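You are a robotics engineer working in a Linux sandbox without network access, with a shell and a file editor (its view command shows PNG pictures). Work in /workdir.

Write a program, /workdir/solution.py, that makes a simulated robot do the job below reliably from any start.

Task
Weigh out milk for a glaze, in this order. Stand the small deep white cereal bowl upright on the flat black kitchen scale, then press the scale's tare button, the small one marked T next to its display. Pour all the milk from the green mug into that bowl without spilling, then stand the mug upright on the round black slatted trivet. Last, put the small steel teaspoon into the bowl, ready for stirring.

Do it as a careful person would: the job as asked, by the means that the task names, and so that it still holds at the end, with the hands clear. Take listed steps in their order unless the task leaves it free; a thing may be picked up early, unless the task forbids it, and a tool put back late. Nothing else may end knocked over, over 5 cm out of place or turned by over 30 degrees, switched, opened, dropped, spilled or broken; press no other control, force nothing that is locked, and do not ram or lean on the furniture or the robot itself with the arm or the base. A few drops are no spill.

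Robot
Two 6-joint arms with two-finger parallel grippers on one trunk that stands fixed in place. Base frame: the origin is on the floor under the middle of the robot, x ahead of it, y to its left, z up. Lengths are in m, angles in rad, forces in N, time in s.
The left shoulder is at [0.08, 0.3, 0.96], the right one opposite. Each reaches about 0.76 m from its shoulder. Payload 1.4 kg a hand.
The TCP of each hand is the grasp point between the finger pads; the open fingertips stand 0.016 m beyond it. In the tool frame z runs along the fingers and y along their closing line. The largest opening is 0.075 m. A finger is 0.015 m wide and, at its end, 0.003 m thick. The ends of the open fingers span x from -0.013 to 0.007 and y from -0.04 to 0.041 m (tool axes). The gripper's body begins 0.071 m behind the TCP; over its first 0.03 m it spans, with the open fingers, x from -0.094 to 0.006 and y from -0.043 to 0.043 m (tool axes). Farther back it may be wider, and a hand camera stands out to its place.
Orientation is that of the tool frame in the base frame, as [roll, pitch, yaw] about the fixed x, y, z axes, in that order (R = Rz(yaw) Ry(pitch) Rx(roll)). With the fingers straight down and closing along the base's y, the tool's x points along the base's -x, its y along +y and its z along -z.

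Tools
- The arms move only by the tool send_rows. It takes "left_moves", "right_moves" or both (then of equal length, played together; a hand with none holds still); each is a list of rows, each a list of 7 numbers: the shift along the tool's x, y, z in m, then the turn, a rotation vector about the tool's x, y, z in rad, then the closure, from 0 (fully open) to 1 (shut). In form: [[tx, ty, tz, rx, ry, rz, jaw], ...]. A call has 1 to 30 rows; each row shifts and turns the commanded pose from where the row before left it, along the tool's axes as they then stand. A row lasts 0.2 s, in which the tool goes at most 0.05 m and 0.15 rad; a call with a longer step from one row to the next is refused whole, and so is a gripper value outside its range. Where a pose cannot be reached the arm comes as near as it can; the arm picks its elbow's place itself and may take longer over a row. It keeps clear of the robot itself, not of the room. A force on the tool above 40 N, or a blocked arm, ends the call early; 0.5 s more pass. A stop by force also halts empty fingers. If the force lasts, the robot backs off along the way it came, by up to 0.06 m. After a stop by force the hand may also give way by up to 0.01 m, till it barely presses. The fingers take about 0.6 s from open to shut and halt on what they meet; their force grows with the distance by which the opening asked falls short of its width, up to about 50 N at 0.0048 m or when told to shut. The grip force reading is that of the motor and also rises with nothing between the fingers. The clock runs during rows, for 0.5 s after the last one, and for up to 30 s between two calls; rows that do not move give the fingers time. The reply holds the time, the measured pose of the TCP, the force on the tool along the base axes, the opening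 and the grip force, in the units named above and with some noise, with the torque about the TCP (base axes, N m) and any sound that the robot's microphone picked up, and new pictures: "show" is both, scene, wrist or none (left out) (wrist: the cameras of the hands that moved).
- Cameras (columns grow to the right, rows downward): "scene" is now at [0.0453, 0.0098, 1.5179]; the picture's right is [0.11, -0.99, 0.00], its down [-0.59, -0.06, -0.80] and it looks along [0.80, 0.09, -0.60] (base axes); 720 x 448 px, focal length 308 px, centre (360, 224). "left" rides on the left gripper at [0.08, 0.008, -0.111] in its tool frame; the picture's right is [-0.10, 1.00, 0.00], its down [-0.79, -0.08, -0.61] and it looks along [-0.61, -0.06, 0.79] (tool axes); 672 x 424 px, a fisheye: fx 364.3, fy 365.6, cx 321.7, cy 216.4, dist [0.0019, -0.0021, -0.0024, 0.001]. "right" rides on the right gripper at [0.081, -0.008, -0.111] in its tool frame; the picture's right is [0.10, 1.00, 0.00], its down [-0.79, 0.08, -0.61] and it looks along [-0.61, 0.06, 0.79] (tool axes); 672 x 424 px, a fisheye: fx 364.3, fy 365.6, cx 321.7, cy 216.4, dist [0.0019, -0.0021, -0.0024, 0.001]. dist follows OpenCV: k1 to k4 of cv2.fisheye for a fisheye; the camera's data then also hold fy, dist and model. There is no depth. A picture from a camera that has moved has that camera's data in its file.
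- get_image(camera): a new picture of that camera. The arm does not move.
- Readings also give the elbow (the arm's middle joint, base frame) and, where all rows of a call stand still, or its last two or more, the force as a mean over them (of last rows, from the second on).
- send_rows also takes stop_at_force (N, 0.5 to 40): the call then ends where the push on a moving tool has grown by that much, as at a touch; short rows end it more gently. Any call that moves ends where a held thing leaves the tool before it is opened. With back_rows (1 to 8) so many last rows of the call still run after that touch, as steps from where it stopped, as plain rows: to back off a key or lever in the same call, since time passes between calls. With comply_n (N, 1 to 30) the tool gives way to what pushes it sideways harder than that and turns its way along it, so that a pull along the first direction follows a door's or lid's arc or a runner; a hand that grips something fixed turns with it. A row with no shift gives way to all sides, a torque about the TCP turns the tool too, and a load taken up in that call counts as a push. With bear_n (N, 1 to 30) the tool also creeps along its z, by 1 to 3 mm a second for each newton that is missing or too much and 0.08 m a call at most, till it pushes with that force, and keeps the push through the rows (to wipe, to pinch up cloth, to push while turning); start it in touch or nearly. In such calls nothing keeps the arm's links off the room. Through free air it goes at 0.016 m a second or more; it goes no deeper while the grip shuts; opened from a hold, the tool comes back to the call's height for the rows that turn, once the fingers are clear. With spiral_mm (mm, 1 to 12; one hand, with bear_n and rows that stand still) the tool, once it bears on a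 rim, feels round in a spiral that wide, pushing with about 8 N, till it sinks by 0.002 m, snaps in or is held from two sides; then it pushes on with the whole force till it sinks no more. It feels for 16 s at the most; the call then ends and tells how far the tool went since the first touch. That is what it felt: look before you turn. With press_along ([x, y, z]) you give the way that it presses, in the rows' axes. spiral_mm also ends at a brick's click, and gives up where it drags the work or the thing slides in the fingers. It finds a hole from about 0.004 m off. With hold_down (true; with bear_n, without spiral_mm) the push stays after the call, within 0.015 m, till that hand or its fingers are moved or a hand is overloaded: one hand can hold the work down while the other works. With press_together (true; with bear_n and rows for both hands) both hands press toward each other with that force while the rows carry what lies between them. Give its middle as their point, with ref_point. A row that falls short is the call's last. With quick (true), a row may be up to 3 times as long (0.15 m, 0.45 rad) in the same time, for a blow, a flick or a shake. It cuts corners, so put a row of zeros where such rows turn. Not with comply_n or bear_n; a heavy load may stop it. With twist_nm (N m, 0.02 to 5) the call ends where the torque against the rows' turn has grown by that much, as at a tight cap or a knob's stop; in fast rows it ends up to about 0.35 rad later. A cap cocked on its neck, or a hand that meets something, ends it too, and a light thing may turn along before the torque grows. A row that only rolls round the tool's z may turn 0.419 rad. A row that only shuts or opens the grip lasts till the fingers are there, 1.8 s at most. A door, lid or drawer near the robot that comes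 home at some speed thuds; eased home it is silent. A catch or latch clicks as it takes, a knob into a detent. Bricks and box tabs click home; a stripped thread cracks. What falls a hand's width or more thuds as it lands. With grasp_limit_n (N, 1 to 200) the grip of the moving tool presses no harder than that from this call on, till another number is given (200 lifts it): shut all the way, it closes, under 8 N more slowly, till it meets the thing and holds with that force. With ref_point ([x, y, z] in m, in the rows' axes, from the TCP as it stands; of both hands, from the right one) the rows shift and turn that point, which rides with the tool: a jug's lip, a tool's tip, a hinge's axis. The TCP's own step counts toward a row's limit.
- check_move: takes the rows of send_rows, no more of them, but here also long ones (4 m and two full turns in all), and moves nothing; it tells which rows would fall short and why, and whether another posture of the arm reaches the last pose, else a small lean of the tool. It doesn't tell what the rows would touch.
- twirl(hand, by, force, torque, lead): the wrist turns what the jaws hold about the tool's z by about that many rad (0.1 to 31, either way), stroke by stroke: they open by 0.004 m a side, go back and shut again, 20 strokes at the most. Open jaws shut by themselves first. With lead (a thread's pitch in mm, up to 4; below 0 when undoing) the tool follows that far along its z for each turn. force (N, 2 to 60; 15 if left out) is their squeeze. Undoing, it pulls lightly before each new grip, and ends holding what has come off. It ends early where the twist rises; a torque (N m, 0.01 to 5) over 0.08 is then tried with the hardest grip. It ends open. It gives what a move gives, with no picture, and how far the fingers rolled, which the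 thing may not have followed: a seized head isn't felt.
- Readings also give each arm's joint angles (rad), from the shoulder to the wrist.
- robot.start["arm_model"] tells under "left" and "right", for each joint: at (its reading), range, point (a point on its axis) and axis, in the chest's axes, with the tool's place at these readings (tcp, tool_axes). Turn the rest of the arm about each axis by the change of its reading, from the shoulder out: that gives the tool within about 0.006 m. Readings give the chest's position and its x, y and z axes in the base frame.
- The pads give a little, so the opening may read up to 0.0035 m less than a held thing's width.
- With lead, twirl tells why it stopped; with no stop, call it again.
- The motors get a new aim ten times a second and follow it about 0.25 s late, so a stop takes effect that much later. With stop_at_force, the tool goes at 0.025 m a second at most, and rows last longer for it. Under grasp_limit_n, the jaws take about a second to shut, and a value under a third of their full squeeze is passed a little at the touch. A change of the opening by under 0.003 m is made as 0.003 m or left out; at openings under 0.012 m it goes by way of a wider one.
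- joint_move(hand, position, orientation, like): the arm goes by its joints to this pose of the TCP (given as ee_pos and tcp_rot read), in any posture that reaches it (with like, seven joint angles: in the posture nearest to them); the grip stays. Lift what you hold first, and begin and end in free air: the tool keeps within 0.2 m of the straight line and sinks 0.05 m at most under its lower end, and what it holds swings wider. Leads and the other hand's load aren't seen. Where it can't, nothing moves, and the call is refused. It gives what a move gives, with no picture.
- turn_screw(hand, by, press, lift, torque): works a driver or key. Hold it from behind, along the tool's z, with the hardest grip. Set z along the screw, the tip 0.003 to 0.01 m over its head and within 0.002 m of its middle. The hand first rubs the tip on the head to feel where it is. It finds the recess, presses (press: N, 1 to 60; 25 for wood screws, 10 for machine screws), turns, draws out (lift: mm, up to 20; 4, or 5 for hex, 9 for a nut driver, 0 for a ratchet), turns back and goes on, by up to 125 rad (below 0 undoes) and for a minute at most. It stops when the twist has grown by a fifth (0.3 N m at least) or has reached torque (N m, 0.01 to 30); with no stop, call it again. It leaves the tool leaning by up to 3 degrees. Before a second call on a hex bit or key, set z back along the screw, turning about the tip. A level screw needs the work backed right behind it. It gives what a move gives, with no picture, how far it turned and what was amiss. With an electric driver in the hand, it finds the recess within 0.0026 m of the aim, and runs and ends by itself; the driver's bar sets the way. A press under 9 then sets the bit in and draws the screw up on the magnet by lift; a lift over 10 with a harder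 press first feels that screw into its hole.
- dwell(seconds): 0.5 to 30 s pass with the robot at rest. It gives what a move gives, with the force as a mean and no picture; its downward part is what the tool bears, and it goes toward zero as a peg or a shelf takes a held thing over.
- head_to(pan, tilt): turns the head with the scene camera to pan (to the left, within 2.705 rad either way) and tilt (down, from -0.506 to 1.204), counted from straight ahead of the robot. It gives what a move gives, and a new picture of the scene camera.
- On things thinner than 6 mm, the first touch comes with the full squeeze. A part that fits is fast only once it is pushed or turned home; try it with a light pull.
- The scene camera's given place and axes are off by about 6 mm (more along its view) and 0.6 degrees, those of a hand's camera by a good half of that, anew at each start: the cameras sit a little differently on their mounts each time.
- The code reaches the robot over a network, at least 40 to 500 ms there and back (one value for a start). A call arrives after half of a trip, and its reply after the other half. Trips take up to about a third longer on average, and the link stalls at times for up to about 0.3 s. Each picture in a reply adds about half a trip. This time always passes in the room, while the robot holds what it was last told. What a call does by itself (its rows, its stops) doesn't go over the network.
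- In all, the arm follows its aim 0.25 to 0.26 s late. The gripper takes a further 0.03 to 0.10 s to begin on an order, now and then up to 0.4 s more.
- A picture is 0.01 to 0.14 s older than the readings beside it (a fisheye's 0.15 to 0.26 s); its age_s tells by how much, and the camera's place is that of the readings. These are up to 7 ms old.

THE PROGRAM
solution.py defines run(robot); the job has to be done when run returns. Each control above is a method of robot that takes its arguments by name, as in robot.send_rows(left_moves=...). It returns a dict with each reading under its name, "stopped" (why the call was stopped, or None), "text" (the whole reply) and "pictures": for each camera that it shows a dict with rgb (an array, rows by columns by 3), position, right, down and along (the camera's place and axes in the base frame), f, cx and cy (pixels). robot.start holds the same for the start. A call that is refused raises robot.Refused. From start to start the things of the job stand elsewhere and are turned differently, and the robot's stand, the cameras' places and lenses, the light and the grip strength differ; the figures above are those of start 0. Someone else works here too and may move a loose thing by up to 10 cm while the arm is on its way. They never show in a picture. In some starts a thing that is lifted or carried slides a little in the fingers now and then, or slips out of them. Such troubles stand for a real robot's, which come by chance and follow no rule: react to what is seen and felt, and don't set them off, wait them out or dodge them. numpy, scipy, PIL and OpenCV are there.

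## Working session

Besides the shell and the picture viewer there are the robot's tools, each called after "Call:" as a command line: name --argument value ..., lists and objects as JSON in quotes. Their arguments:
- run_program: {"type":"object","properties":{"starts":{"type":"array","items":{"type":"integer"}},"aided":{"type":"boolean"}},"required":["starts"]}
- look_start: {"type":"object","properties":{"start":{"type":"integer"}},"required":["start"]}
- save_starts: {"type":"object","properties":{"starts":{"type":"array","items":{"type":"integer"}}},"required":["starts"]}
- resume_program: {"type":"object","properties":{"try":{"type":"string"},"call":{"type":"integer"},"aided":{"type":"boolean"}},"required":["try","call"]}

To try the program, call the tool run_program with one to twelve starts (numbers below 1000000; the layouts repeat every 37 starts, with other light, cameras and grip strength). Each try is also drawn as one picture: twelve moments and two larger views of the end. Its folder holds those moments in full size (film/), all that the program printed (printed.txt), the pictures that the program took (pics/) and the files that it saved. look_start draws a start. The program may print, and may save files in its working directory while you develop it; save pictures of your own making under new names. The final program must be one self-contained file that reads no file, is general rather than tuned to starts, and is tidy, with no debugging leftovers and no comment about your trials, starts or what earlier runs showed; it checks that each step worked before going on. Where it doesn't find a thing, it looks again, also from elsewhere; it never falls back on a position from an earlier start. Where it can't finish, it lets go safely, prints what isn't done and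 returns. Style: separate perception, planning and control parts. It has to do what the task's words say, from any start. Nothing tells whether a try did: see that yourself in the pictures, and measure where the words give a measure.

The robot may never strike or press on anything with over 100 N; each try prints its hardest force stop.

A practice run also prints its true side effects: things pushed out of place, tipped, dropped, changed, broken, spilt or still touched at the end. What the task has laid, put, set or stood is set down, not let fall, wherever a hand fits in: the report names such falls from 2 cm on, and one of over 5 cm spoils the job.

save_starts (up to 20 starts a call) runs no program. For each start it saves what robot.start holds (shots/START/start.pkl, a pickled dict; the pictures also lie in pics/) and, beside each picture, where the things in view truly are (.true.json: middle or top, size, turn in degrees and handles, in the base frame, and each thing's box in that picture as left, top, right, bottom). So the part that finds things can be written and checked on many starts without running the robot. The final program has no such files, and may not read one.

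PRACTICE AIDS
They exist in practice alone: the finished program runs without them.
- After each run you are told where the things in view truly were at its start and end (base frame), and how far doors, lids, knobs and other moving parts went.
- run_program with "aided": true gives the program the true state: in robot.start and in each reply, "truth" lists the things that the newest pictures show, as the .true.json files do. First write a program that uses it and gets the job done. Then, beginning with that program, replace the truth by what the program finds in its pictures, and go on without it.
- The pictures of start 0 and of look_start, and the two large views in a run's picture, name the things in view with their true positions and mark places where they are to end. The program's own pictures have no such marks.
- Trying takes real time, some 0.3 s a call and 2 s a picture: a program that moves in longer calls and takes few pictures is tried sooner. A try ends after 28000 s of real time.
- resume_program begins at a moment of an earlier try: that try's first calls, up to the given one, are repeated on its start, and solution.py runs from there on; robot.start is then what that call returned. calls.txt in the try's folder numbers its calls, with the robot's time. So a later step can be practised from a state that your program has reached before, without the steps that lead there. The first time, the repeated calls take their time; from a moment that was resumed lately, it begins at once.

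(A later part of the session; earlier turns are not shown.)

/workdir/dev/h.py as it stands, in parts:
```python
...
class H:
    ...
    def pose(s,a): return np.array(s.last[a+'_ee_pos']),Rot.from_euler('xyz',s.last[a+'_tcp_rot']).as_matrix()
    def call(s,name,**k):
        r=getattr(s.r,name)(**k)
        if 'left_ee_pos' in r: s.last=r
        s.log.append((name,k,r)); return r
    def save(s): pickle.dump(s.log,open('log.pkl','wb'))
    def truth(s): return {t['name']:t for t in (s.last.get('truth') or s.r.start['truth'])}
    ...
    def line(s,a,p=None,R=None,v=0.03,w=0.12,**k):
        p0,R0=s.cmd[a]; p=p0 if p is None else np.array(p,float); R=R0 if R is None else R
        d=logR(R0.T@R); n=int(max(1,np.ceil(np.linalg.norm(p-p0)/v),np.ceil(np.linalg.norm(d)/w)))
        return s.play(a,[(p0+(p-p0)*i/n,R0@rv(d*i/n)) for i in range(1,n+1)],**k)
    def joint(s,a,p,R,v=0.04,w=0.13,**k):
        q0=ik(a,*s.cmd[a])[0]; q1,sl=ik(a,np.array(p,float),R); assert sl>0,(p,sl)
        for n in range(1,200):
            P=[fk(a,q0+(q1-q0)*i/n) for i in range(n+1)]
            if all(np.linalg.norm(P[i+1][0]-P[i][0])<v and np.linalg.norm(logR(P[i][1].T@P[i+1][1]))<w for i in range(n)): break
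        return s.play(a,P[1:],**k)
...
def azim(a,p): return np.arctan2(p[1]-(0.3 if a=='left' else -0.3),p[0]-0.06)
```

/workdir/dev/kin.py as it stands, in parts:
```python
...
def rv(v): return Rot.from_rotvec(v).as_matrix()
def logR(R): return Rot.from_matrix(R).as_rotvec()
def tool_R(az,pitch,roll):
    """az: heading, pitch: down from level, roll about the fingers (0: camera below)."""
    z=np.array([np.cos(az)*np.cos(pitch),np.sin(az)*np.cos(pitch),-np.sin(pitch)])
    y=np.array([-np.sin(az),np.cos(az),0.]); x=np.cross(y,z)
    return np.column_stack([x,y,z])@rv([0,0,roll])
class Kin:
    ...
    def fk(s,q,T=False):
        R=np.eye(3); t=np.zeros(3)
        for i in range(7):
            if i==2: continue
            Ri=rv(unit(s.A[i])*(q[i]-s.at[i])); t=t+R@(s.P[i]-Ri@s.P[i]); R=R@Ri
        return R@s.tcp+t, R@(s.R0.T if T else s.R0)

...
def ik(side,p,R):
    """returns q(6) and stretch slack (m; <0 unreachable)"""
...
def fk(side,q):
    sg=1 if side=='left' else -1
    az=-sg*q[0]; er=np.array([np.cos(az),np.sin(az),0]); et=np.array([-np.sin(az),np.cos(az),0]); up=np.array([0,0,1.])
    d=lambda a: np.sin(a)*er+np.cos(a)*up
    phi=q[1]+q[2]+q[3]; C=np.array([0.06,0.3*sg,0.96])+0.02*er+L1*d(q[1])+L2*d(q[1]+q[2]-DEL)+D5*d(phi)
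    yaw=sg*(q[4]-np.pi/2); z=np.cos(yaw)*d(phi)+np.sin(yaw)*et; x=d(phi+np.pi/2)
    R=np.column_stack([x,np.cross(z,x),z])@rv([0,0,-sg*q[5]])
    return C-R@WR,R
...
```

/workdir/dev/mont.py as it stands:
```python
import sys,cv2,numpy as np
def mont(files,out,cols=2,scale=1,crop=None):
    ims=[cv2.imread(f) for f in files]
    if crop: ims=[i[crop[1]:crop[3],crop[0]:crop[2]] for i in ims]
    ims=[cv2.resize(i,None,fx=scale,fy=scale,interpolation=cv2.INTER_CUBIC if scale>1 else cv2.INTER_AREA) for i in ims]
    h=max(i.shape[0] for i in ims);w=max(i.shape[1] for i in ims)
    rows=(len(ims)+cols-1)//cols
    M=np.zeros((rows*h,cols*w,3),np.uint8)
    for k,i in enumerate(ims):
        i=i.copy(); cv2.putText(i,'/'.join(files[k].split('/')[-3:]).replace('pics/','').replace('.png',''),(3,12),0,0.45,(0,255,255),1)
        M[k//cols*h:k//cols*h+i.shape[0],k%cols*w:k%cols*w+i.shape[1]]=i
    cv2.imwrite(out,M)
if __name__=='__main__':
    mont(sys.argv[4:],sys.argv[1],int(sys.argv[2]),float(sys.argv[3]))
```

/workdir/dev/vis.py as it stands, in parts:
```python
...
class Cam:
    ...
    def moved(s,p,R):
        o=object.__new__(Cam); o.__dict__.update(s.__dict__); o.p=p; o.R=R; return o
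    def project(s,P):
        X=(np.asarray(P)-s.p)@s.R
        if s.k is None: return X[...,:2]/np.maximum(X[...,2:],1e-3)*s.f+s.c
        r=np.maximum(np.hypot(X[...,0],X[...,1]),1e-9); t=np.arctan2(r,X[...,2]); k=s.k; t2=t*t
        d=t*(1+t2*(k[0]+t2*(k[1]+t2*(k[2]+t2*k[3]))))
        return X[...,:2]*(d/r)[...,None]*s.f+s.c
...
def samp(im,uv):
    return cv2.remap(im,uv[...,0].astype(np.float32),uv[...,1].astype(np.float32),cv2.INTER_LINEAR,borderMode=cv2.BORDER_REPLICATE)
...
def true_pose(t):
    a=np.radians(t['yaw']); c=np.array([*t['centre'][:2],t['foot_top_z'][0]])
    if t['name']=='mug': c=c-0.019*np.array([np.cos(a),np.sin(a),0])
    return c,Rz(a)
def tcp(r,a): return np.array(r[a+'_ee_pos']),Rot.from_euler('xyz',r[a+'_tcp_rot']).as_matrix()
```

View /tmp/m.png

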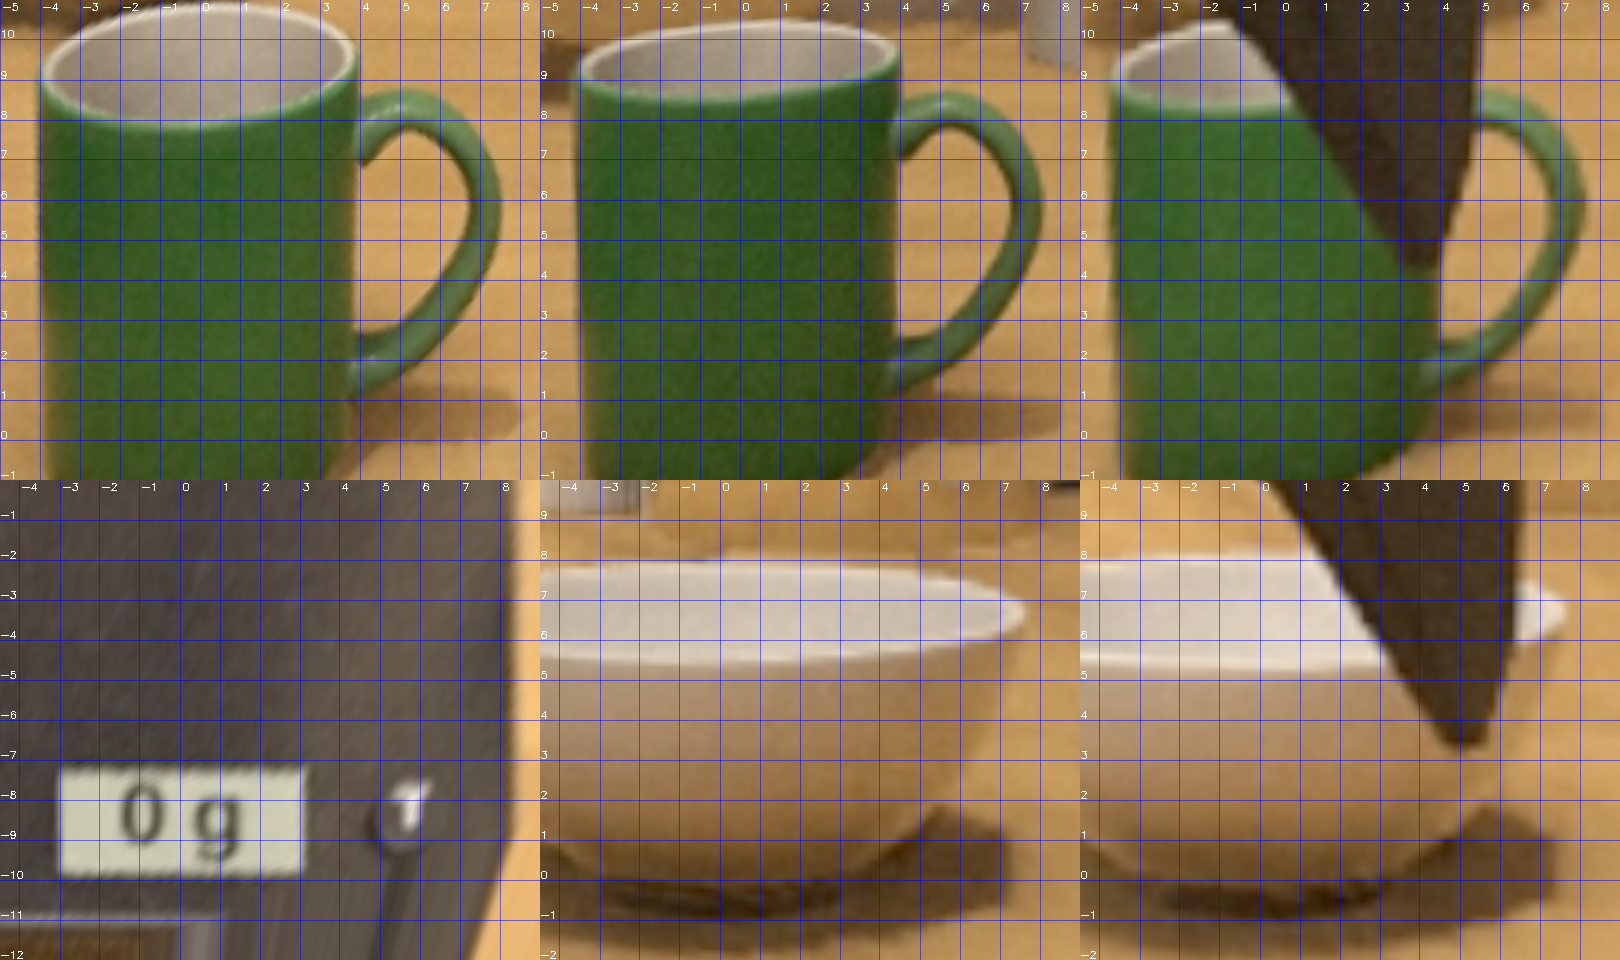

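```bash
cd /workdir; cat > dev/exp.py <<'E'
from h import *
from vis import true_pose,Rz
D=np.radians
CAL={'left':(D([0.7,0.5,-0.1,-0.3,1.8,-0.1]),D([-0.2,0.3,-0.2]),np.array([4.7,1.8,-6.3])/1000),'right':(D([0.1,0.7,-0.7,1.8,1.3,1.3]),D([-0.5,0,1.2]),np.array([1.3,0.4,-1.6])/1000)}
def true_of(a,p,R):
    dq,r,t=CAL[a]; p,R=fk(a,ik(a,p,R)[0]+dq); return p+R@t,R@rv(r)
def cmd_of(a,p,R):
    dq,r,t=CAL[a]; R=R@rv(r).T; q,sl=ik(a,p-R@t,R); assert sl>0,('reach',sl); return fk(a,q-dq)
class X(H):
    def now(s,a): return true_of(a,*s.pose(a))
    def to(s,a,p,R,how='line',fix=0,**k):
        r=getattr(s,how)(a,*cmd_of(a,np.array(p,float),R),**k)
        for i in range(fix):
            pm,Rm=s.now(a); e=p-pm
            if np.linalg.norm(e)<.002: break
            r=s.line(a,s.cmd[a][0]+e,rv(logR(R@Rm.T))@s.cmd[a][1],quiet=True)
        if fix: print('    fixed to',((s.now(a)[0]-p)*1000).round(1))
        return r
    def see(s,*names,cam='scene'):
        r=s.call('get_image',camera=cam)
        for t in r['truth']:
            if t['name'] in names: print('    *',{k:v for k,v in t.items() if k not in('box','size','handles')})
        return {t['name']:t for t in r['truth']}
    def park(s):
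        for a,sg in (('left',1),('right',-1)): s.joint(a,[0.3,0.4*sg,1.05],tool_R(0.3*sg,D(65),0),quiet=True)
        s.call('head_to',pan=0.0,tilt=0.75)
E
cat > solution.py <<'E'
import sys,os
sys.path.insert(0,'/workdir/dev')
from exp import *
def run(robot):
    h=X(robot); T=h.truth(); a='right'
    try:
        h.park()
        c,_=true_pose(T['mug']); az=azim(a,c)-D(17); e=np.array([np.cos(az),np.sin(az),0]); R=tool_R(az,D(22),0)
        p=c+[0,0,.078]-e*.0135-R[:,2]*.017
        h.to(a,p-e*.08+[0,0,.06],R,'joint'); h.to(a,p-e*.04,R,fix=3,show='wrist'); h.to(a,p,R,v=.01,fix=2); h.see('mug',cam='right')
        h.line(a,jaw=1,still=6,grasp_limit_n=25,show='both'); h.see('mug')
        h.line(a,h.cmd[a][0]-e*.05,v=.01); h.see('mug')
        h.line(a,h.cmd[a][0]+[0,0,.025],v=.005,show='both'); h.see('mug')
        h.call('dwell',seconds=5); h.see('mug')
        h.line(a,jaw=1,still=6,grasp_limit_n=200,show='both'); h.see('mug')
        h.call('dwell',seconds=10); h.see('mug')
        h.line(a,h.cmd[a][0]-[0,0,.025],v=.005,show='both'); h.see('mug')
        h.line(a,jaw=0,still=3); h.see('mug')
    finally: h.save()
E
```

```text
(no output)
```

Call:
run_program --starts '[4]' --aided true

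```text
start 4: the program ran to its end; ended at 53 s after 26 calls; force stops 0; side effects: none; picture: runs/005_start4/film.png
truly, at the start (base frame, m): cereal bowl middle [0.623, 0.332, 0.914], turned -168.0 degrees; kitchen scale middle [0.68, 0.046, 0.889], turned -90.0 degrees; kitchen scale tare button middle [0.594, -0.009, 0.899], slid to -0.0 (shut 0.0, open 0.002); mug middle [0.748, -0.157, 0.927], turned -89.0 degrees; trivet middle [0.584, -0.258, 0.889], turned -78.0 degrees; teaspoon middle [0.507, 0.055, 0.887], turned -109.0 degrees
truly, at the end (base frame, m): cereal bowl middle [0.623, 0.332, 0.914], turned -168.0 degrees; kitchen scale middle [0.68, 0.046, 0.889], turned -90.0 degrees; kitchen scale tare button middle [0.594, -0.009, 0.899], slid to -0.0 (shut 0.0, open 0.002); mug middle [0.775, -0.15, 0.927], turned -99.0 degrees; trivet middle [0.584, -0.258, 0.889], turned -78.0 degrees; teaspoon middle [0.507, 0.055, 0.887], turned -109.0 degrees; cutlery drawer middle [0.731, 0.099, 0.725], slid to 0.0 (shut 0.0, open 0.4); steel mixing bowl middle [1.1, -0.01, 0.93], turned -90.0 degrees
truly, parts that move: kitchen scale tare button slides from 0 (shut) to 2 (open) mm: -0 at the start, -0 to -0 on the way, -0 at the end; cutlery drawer slides from 0 (shut) to 400 (open) mm: 0 at the start, 0 to 0 on the way, 0 at the end
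#4 t9.7  r [ 0.642 -0.129  1.032] e[-3.4 -1.6  1.2] r[-0.5  0.5  0.1] F[-8.2, -4.4, -2.0] op0.0751 ff0.2 sl0.079 
#5 t11.2  r [ 0.682 -0.132  0.973] e[-3.7 -0.2  1.8] r[ 0.1  0.3 -0.1] F[-8.6, -2.7, -1.4] op0.0751 ff0.0 sl0.069 
    fixed to [ 0.2  0.8 -0.7]
#7 t14.2  r [ 0.723 -0.134  0.973] e[-1.6 -2.8  5.7] r[ 0.2 -0.3 -0.7] F[-12.6, -4.0, -1.3] op0.0751 ff0.1 sl0.034 
    fixed to [ 1.1 -2.1  4.4]
    * {'name': 'mug', 'centre': [0.759, -0.159, 0.927], 'yaw': -77.0, 'tilt': 0, 'foot_top_z': [0.88, 0.975]}
#11 t19.1  r [ 0.723 -0.129  0.963] e[ 0.2 -4.  11.5] r[-0.2 -0.9 -0.7] F[5.2, 2.4, 0.4] op0.0493 ff0.7 sl0.034 stopped in row 1 (right hand): the held thing left the tool; the commanded pose is now the measured one
    > stopped in row 1 (right hand): the held thing left the tool; the commanded pose is now the measured one
    * {'name': 'mug', 'centre': [0.773, -0.15, 0.928], 'yaw': -97.0, 'tilt': 1, 'foot_top_z': [0.88, 0.976]}
#13 t22.0  r [ 0.673 -0.13   0.975] e[ 0.9 -0.7 -8.7] r[-0.7  0.9  0.2] F[7.8, 1.6, -0.3] op0.0 ff43.6 sl0.077 
    * {'name': 'mug', 'centre': [0.775, -0.15, 0.927], 'yaw': -99.0, 'tilt': 0, 'foot_top_z': [0.88, 0.975]}
#15 t24.7  r [ 0.673 -0.13   1.   ] e[  0.7  -1.3 -13. ] r[-0.8  0.9  0.1] F[-1.9, -1.1, -4.2] op0.0 ff43.7 sl0.068 
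    * {'name': 'mug', 'centre': [0.775, -0.15, 0.927], 'yaw': -99.0, 'tilt': 0, 'foot_top_z': [0.88, 0.975]}
    * {'name': 'mug', 'centre': [0.775, -0.15, 0.927], 'yaw': -99.0, 'tilt': 0, 'foot_top_z': [0.88, 0.975]}
#19 t34.5  r [ 0.673 -0.13   1.   ] e[  1.   -0.4 -11.5] r[-0.7  0.7  0.2] F[0.5, -0.5, -3.9] op0.0 ff44.2 sl0.068 
    * {'name': 'mug', 'centre': [0.775, -0.15, 0.927], 'yaw': -99.0, 'tilt': 0, 'foot_top_z': [0.88, 0.975]}
    * {'name': 'mug', 'centre': [0.775, -0.15, 0.927], 'yaw': -99.0, 'tilt': 0, 'foot_top_z': [0.88, 0.975]}
#23 t49.1  r [ 0.673 -0.13   0.975] e[0.2 0.2 4.1] r[-0.3 -0.3  0.2] F[2.0, -0.1, 1.5] op0.0 ff44.1 sl0.077 
    * {'name': 'mug', 'centre': [0.775, -0.15, 0.927], 'yaw': -99.0, 'tilt': 0, 'foot_top_z': [0.88, 0.975]}
#25 t52.4  r [ 0.673 -0.13   0.975] e[0.3 0.1 3.9] r[ 0.  -0.3  0. ] F[2.1, -0.4, 1.2] op0.0748 ff0.1 sl0.077 
    * {'name': 'mug', 'centre': [0.775, -0.15, 0.927], 'yaw': -99.0, 'tilt': 0, 'foot_top_z': [0.88, 0.975]}
```

```bash
cd /workdir; ls runs/005_start4/pics | grep png | tr '\n' ' '; python3 dev/mont.py /tmp/m.png 3 1 $(ls runs/005_start4/pics/*_right.png | sed -n 2,4p)
```

```text
000_left.png 000_right.png 000_scene.png 003_scene.png 005_right.png 012_right.png 013_right.png 013_scene.png 014_scene.png 016_scene.png 017_right.png 017_scene.png 018_scene.png 021_scene.png 022_right.png 022_scene.png 023_scene.png 026_scene.png 027_right.png 027_scene.png 028_scene.png 030_scene.png 
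```

View /tmp/m.png

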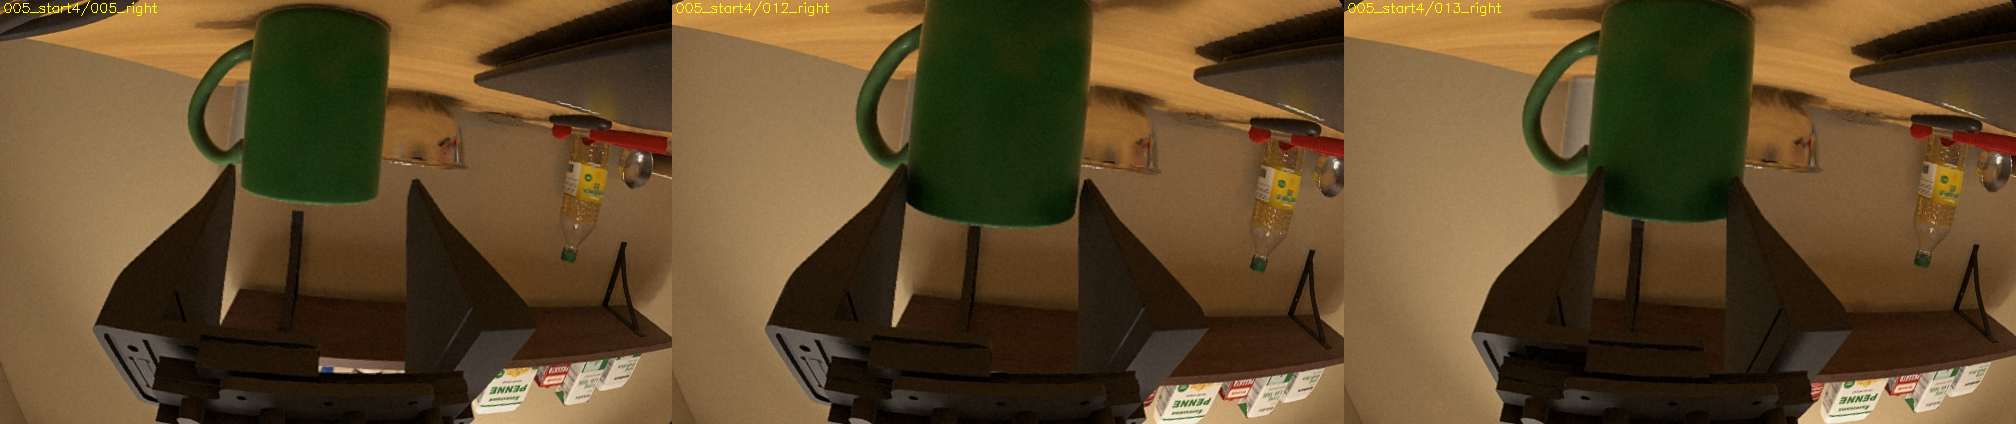

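```bash
cd /workdir; python3 - <<'E'
import sys; sys.path.insert(0,'dev')
from vis import *
import pickle
np.set_printoptions(linewidth=200,suppress=True)
for run in ['004_start4','005_start4']:
  L=pickle.load(open(f'runs/{run}/log.pkl','rb')); prev={}
  for i,(n,k,r) in enumerate(L):
    if 'cmd' in r:
        a,p,R=r['cmd']; qc=ik(a,p,R)[0]; qm=np.delete(r[a+'_joint angles'],2)
        if a in prev and (run[2]=='5' or a=='right' or i>16): print(i,a[0],'dq',np.degrees(qc-prev[a]).round(1),'lag',np.degrees(qm-qc).round(2), 'fk',((fk(a,qm)[0]-r[a+'_ee_pos'])*1000).round(1))
        prev[a]=qc
E
```

```text
17 l dq [10.9 -5.5  1.3  7.3 25.4 28.8] lag [-0.08  0.93 -0.08 -0.22 -0.36 -0.42] fk [-0.1 -0.   0.1]
18 l dq [-14.   -6.1  10.5  -1.3  10.1 -72.3] lag [ 0.23  0.74 -0.37  0.03 -0.46  0.32] fk [ 0.2 -0.4 -0.5]
19 l dq [ -0.6 -10.2  16.8 -19.2 -28.2  93.2] lag [ 0.22  0.49 -0.24  0.45  0.28 -0.27] fk [-0.2 -0.6  0.3]
20 l dq [ 0.  -0.   0.3 -0.2  0.   0. ] lag [ 0.22  0.46 -0.21  0.28  0.28 -0.27] fk [-0.1 -0.7  0.2]
21 l dq [ 0.  -0.   0.3 -0.2  0.   0. ] lag [ 0.22  0.54 -0.46  0.63  0.28 -0.27] fk [-0.1 -0.2 -0.2]
22 l dq [ 0.  -0.   0.3 -0.2  0.   0. ] lag [ 0.22  0.5  -0.31  0.34  0.39 -0.27] fk [-0.   0.4  0.5]
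23 l dq [ 0.  -0.   0.3 -0.2  0.   0. ] lag [ 0.22  0.52 -0.34  0.4   0.28 -0.27] fk [-0.3 -0.3  0.5]
24 l dq [ 0.  -0.   0.2 -0.2  0.   0. ] lag [ 0.22  0.54 -0.3   0.4   0.28 -0.27] fk [ 0.1 -0.6  0.4]
25 l dq [ 0.  -0.   0.2 -0.2  0.   0. ] lag [ 0.22  0.56 -0.38  0.58  0.28 -0.27] fk [-0.1 -0.4 -0.1]
26 l dq [ 0.   0.  -0.5  0.5  0.   0. ] lag [ 0.22  0.52  0.12  0.11  0.28 -0.27] fk [-0.1 -0.5 -0.1]
27 l dq [ 0.   0.  -0.5  0.5  0.   0. ] lag [ 0.22  0.48  0.62 -0.35  0.28 -0.27] fk [-0.  -0.5 -0.2]
28 l dq [ 0.   0.  -0.5  0.5  0.   0. ] lag [ 0.28  0.44  0.96 -0.41  0.39 -0.15] fk [-0.   0.4 -0.6]
29 l dq [ 0.   0.  -0.5  0.5  0.   0. ] lag [ 0.22  0.39  0.96 -0.59  0.28 -0.15] fk [-0.2 -0.8  0.2]
30 l dq [ 0.   0.1 -0.5  0.5  0.   0. ] lag [ 0.22  0.34  0.56 -0.53  0.28 -0.15] fk [ 0.2 -0.3  0.3]
31 l dq [ 0.   0.1 -0.5  0.5  0.   0. ] lag [ 0.28  0.28  0.9  -0.54  0.39 -0.15] fk [ 0.2  0.4 -0.6]
32 l dq [-36.2 -21.7  12.9  31.8   7.3 -36.8] lag [ 0.53  0.04  0.01 -0.59  0.09  0.48] fk [ 0.1 -0.1  0.5]
33 r dq [ 44.9  38.1 -29.3 -41.1  27.4  20.7] lag [ 0.05 -0.79  0.57  0.54 -0.34 -0.04] fk [0.2 0.8 0.3]
34 r dq [   3.7    6.    -7.9   20.2  -40.9 -120.1] lag [-0.28 -0.85  0.93 -0.74 -0.    0.24] fk [ 0.3 -0.2 -0.6]
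35 r dq [-12.4  -5.3  -6.6  24.6  29.7 130.5] lag [ 0.15  1.02  0.01 -0.03 -0.44 -0.51] fk [-0.2 -0.   0.3]
36 r dq [ 10.5  16.7 -13.2 -22.1   5.2 -47.7] lag [-0.06 -0.79  0.73  0.26 -0.44  0.12] fk [ 0.2  0.2 -0.7]
37 r dq [ -1.8  -8.1  18.7 -16.6 -33.   10.8] lag [ 0.27  1.01 -0.63  0.66  0.56 -0.29] fk [ 0.3 -0.1  0.4]
38 r dq [  1.5 -39.2  40.8   9.7  43.6  42. ] lag [-0.15  0.67 -0.76 -0.18 -0.33 -0.49] fk [-0.1 -0.3  0.3]
39 r dq [-16.7  20.9 -12.8 -22.2 -34.7   5.6] lag [ 0.14 -0.68  0.26  0.68  0.17 -0.35] fk [-0.1 -0.2  0.2]
40 r dq [ 22.8  12.1 -18.4   5.9   8.2 -34.1] lag [ 0.06 -1.11  1.5  -0.96 -0.27  0.37] fk [-0.5  0.2 -0.5]
41 r dq [-20.3   2.4 -17.2  42.3  -2.2  -0.5] lag [-0.11 -0.57  0.72 -0.41  0.   -0.02] fk [-0.  -0.2  0.1]
42 r dq [  3.5  -9.2  23.2 -42.6  -1.3  -1.9] lag [-0.08  0.93 -1.15  1.15  0.19  0.21] fk [-0.2  0.6  0.4]
43 r dq [  5.4  26.7 -42.9  32.3 -26.7 -29. ] lag [-0.25 -0.8   0.67 -0.62  0.23  0.49] fk [ 0.  -0.1  0.2]
44 r dq [-19.  -44.6  51.   -5.3  26.6  28.6] lag [ 0.17  0.69 -0.73  0.52 -0.21 -0.35] fk [ 0.3 -0.2  0.4]
45 r dq [  -5.5   11.8   10.5  -38.8  -36.2 -108.2] lag [ 0.03 -0.36 -0.94  1.04  0.02  0.28] fk [ 0.1 -0.1  0. ]
46 r dq [ 40.1  20.8 -36.7  24.2  46.6 204.2] lag [-0.13 -0.74  0.79 -0.49 -0.19 -0.25] fk [-0.2  0.1 -0.2]
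47 r dq [ -38.   -54.3   63.7  -14.7  -21.5 -104.3] lag [-0.02  0.59 -0.53  0.44  0.04  0.09] fk [0.  0.1 0.1]
48 r dq [-18.5   5.3 -22.8  44.4   9.1   3.5] lag [-0.15 -0.13  0.7  -0.53 -0.43 -0.5 ] fk [ 0.2 -0.  -0.1]
4 r dq [ 45.3  45.3 -23.3 -64.6  25.6  13.4] lag [ 0.01 -0.61  0.38  0.69 -0.04 -0.31] fk [ 0.3  0.2 -0.3]
5 r dq [-1.9 11.2 -4.5 -7.  -1.8 -0.9] lag [ 0.06 -0.8   0.77  0.37  0.07  0.32] fk [ 0.3 -0.4 -0.4]
6 r dq [-0.1  0.9 -0.8 -0.4 -0.1 -0.3] lag [ 0.16 -0.7   0.38  0.78  0.16  0.62] fk [0.1 0.  0.9]
7 r dq [ -1.6   9.4 -17.5   8.2  -1.4  -0.4] lag [-0.09 -0.89  0.61  0.04  0.58  0.25] fk [ 0.1 -0.4 -0.2]
8 r dq [ 0.1  1.  -0.7  0.1 -0.5 -0.3] lag [-0.16 -0.93 -0.02  0.41  1.1  -0.06] fk [ 0.1 -0.1 -0.1]
9 r dq [ 0.1 -0.   0.8 -0.6 -0.6  0.3] lag [-0.24 -0.93 -0.81  0.94  1.72 -0.4 ] fk [ 0.1 -0.5 -0. ]
11 r dq [0. 0. 0. 0. 0. 0.] lag [-0.12 -0.93 -0.24  0.31  0.63 -0.29] fk [0.1 0.5 0.2]
13 r dq [  2.  -13.4  21.8  -9.    2.7   0.6] lag [-0.11  0.95 -0.43  0.4  -0.19 -0.47] fk [ 0.1 -0.1  0.4]
15 r dq [ 0.  -1.2 -3.8  5.   0.   0. ] lag [-0.11  1.07  0.58 -0.67 -0.19 -0.47] fk [-0.   0.4 -0.7]
19 r dq [0. 0. 0. 0. 0. 0.] lag [ 0.    0.96  0.46 -0.67 -0.07 -0.47] fk [-0.4  0.5 -0.1]
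23 r dq [ 0.   1.2  3.8 -5.   0.   0. ] lag [ 0.   -0.25 -0.43  0.29 -0.07 -0.47] fk [ 0.4 -0.1  0.9]
25 r dq [0. 0. 0. 0. 0. 0.] lag [ 0.   -0.25 -0.2   0.12 -0.07 -0.07] fk [-0.   0.2 -0. ]
```

```bash
cd /workdir; cat > dev/fing.py <<'E'
import sys,pickle; sys.path.insert(0,'/workdir/dev')
from vis import *
np.set_printoptions(linewidth=200,suppress=True)
L=pickle.load(open('runs/004_start4/log.pkl','rb')); out=[]
for a in('left','right'):
    rs=[r for n,k,r in L[1:] if a in r.get('pictures',{})]
    im=np.mean([r['pictures'][a]['rgb'].astype(np.float32) for r in rs],0); g=im[...,0]
    cs=[]
    for r in rs:
        c=Cam(r['pictures'][a]); p,R=tcp(r,a); cs.append(np.r_[R.T@(c.p-p),logR(R.T@c.R)])
    m=np.mean(cs,0); print(a,m.round(5),np.std(cs,0).round(4)); ct=c.moved(m[:3],rv(m[3:]))
    out.append(cv2.resize(im[140:400,70:570,::-1].astype(np.uint8),None,fx=2,fy=2))
    for sg in(-1,1):
        O=[];I=[]
        for z in [.014,.01,.005,0,-.01,-.02,-.03,-.04,-.05]:
            ys=np.arange(-.008,.012,.0001)+.003+(.016-z)*.3; P=np.column_stack([np.full_like(ys,.003),sg*(ys+.0375),np.full_like(ys,z)]); v=samp(g,ct.project(P)[None])[0]; v=cv2.GaussianBlur(v[None],(0,0),4)[0]; O.append(ys[np.argmax(np.gradient(v))])
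        for z in [.01,.005,0,-.01,-.02,-.03]:
            xs=np.arange(-.05,0,.0001)[::-1]; P=np.column_stack([xs,np.full_like(xs,sg*.0375),np.full_like(xs,z)]); v=samp(g,ct.project(P)[None])[0]; v=cv2.GaussianBlur(v[None],(0,0),4)[0]; I.append(xs[np.argmax(np.gradient(v))])
        zs=np.arange(.005,.03,.0001); v=samp(g,ct.project(np.column_stack([np.full_like(zs,.002),np.full_like(zs,sg*.039),zs]))[None])[0]
        print(' ',sg,'outer',(np.array(O)*1000).round(1),'inner',(np.array(I)*1000).round(1),'tip',zs[np.argmax(np.gradient(cv2.GaussianBlur(v[None],(0,0),4)[0]))].round(4))
E
python3 dev/fing.py
python3 - <<'E'
import sys,pickle; sys.path.insert(0,'/workdir/dev')
from vis import *
np.set_printoptions(linewidth=200,suppress=True)
# joint stiffness from force/moment reading vs lag
L=pickle.load(open('/workdir/runs/004_start4/log.pkl','rb'))+pickle.load(open('/workdir/runs/003_start4/log.pkl','rb'))[:0]
A=[];B=[]
for n,k,r in L:
    if 'cmd' in r:
        a,p,R=r['cmd']; qc=ik(a,p,R)[0]; q=np.delete(r[a+'_joint angles'],2); p,R=fk(a,q); J=np.zeros((6,6))
        for j in range(6):
            qq=q.copy(); qq[j]+=1e-6; p2,R2=fk(a,qq); J[:,j]=np.r_[logR(R2@R.T),p2-p]/1e-6
        if a=='right': A.append(q-qc); B.append(J.T@np.r_[r[a+'_moment'],r[a+'_wrist_force']])
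A,B=np.array(A),np.array(B)
for j in range(6): print(j,np.polyfit(A[:,j],B[:,j],1).round(2),np.corrcoef(A[:,j],B[:,j])[0,1].round(2),B[:,j].std().round(2))
E
```

```text
left [ 0.08065  0.00799 -0.11139 -0.49608 -0.54747  1.60206] [0.0005 0.0003 0.0002 0.0009 0.0008 0.0004]
  -1 outer [ 4.   4.5  5.4  6.3  8.1 11.8 16.  20.1 24.4] inner [ -5.3  -9.  -16.7 -23.1 -29.1 -36.8] tip 0.0143
  1 outer [ 0.7  1.5  2.5  3.4  5.2  9.1 13.3 17.7 21.5] inner [-23.7 -26.9 -30.7 -35.2 -40.8 -45.8] tip 0.015
right [ 0.08054 -0.00785 -0.11057 -0.53352 -0.4838   1.41618] [0.0002 0.0003 0.0001 0.001  0.0009 0.0004]
  -1 outer [ 3.9  4.6  5.5  6.4  9.  13.2 17.4 21.5 23.5] inner [-20.  -25.  -26.5 -31.5 -39.2 -49.4] tip 0.0234
  1 outer [ 6.3  7.   7.9  8.9 12.1 16.3 20.6 24.8 28.4] inner [-11.1 -13.6 -18.9 -24.4 -30.5 -37.8] tip 0.0213
0 [-3.69  0.04] -0.02 0.41
1 [-33.34   0.12] -0.63 0.69
2 [98.24  0.22] 0.91 1.45
3 [-67.11   0.43] -0.68 1.07
4 [-0.88 -0.03] -0.03 0.15
5 [12.4   0.03] 0.47 0.15
```

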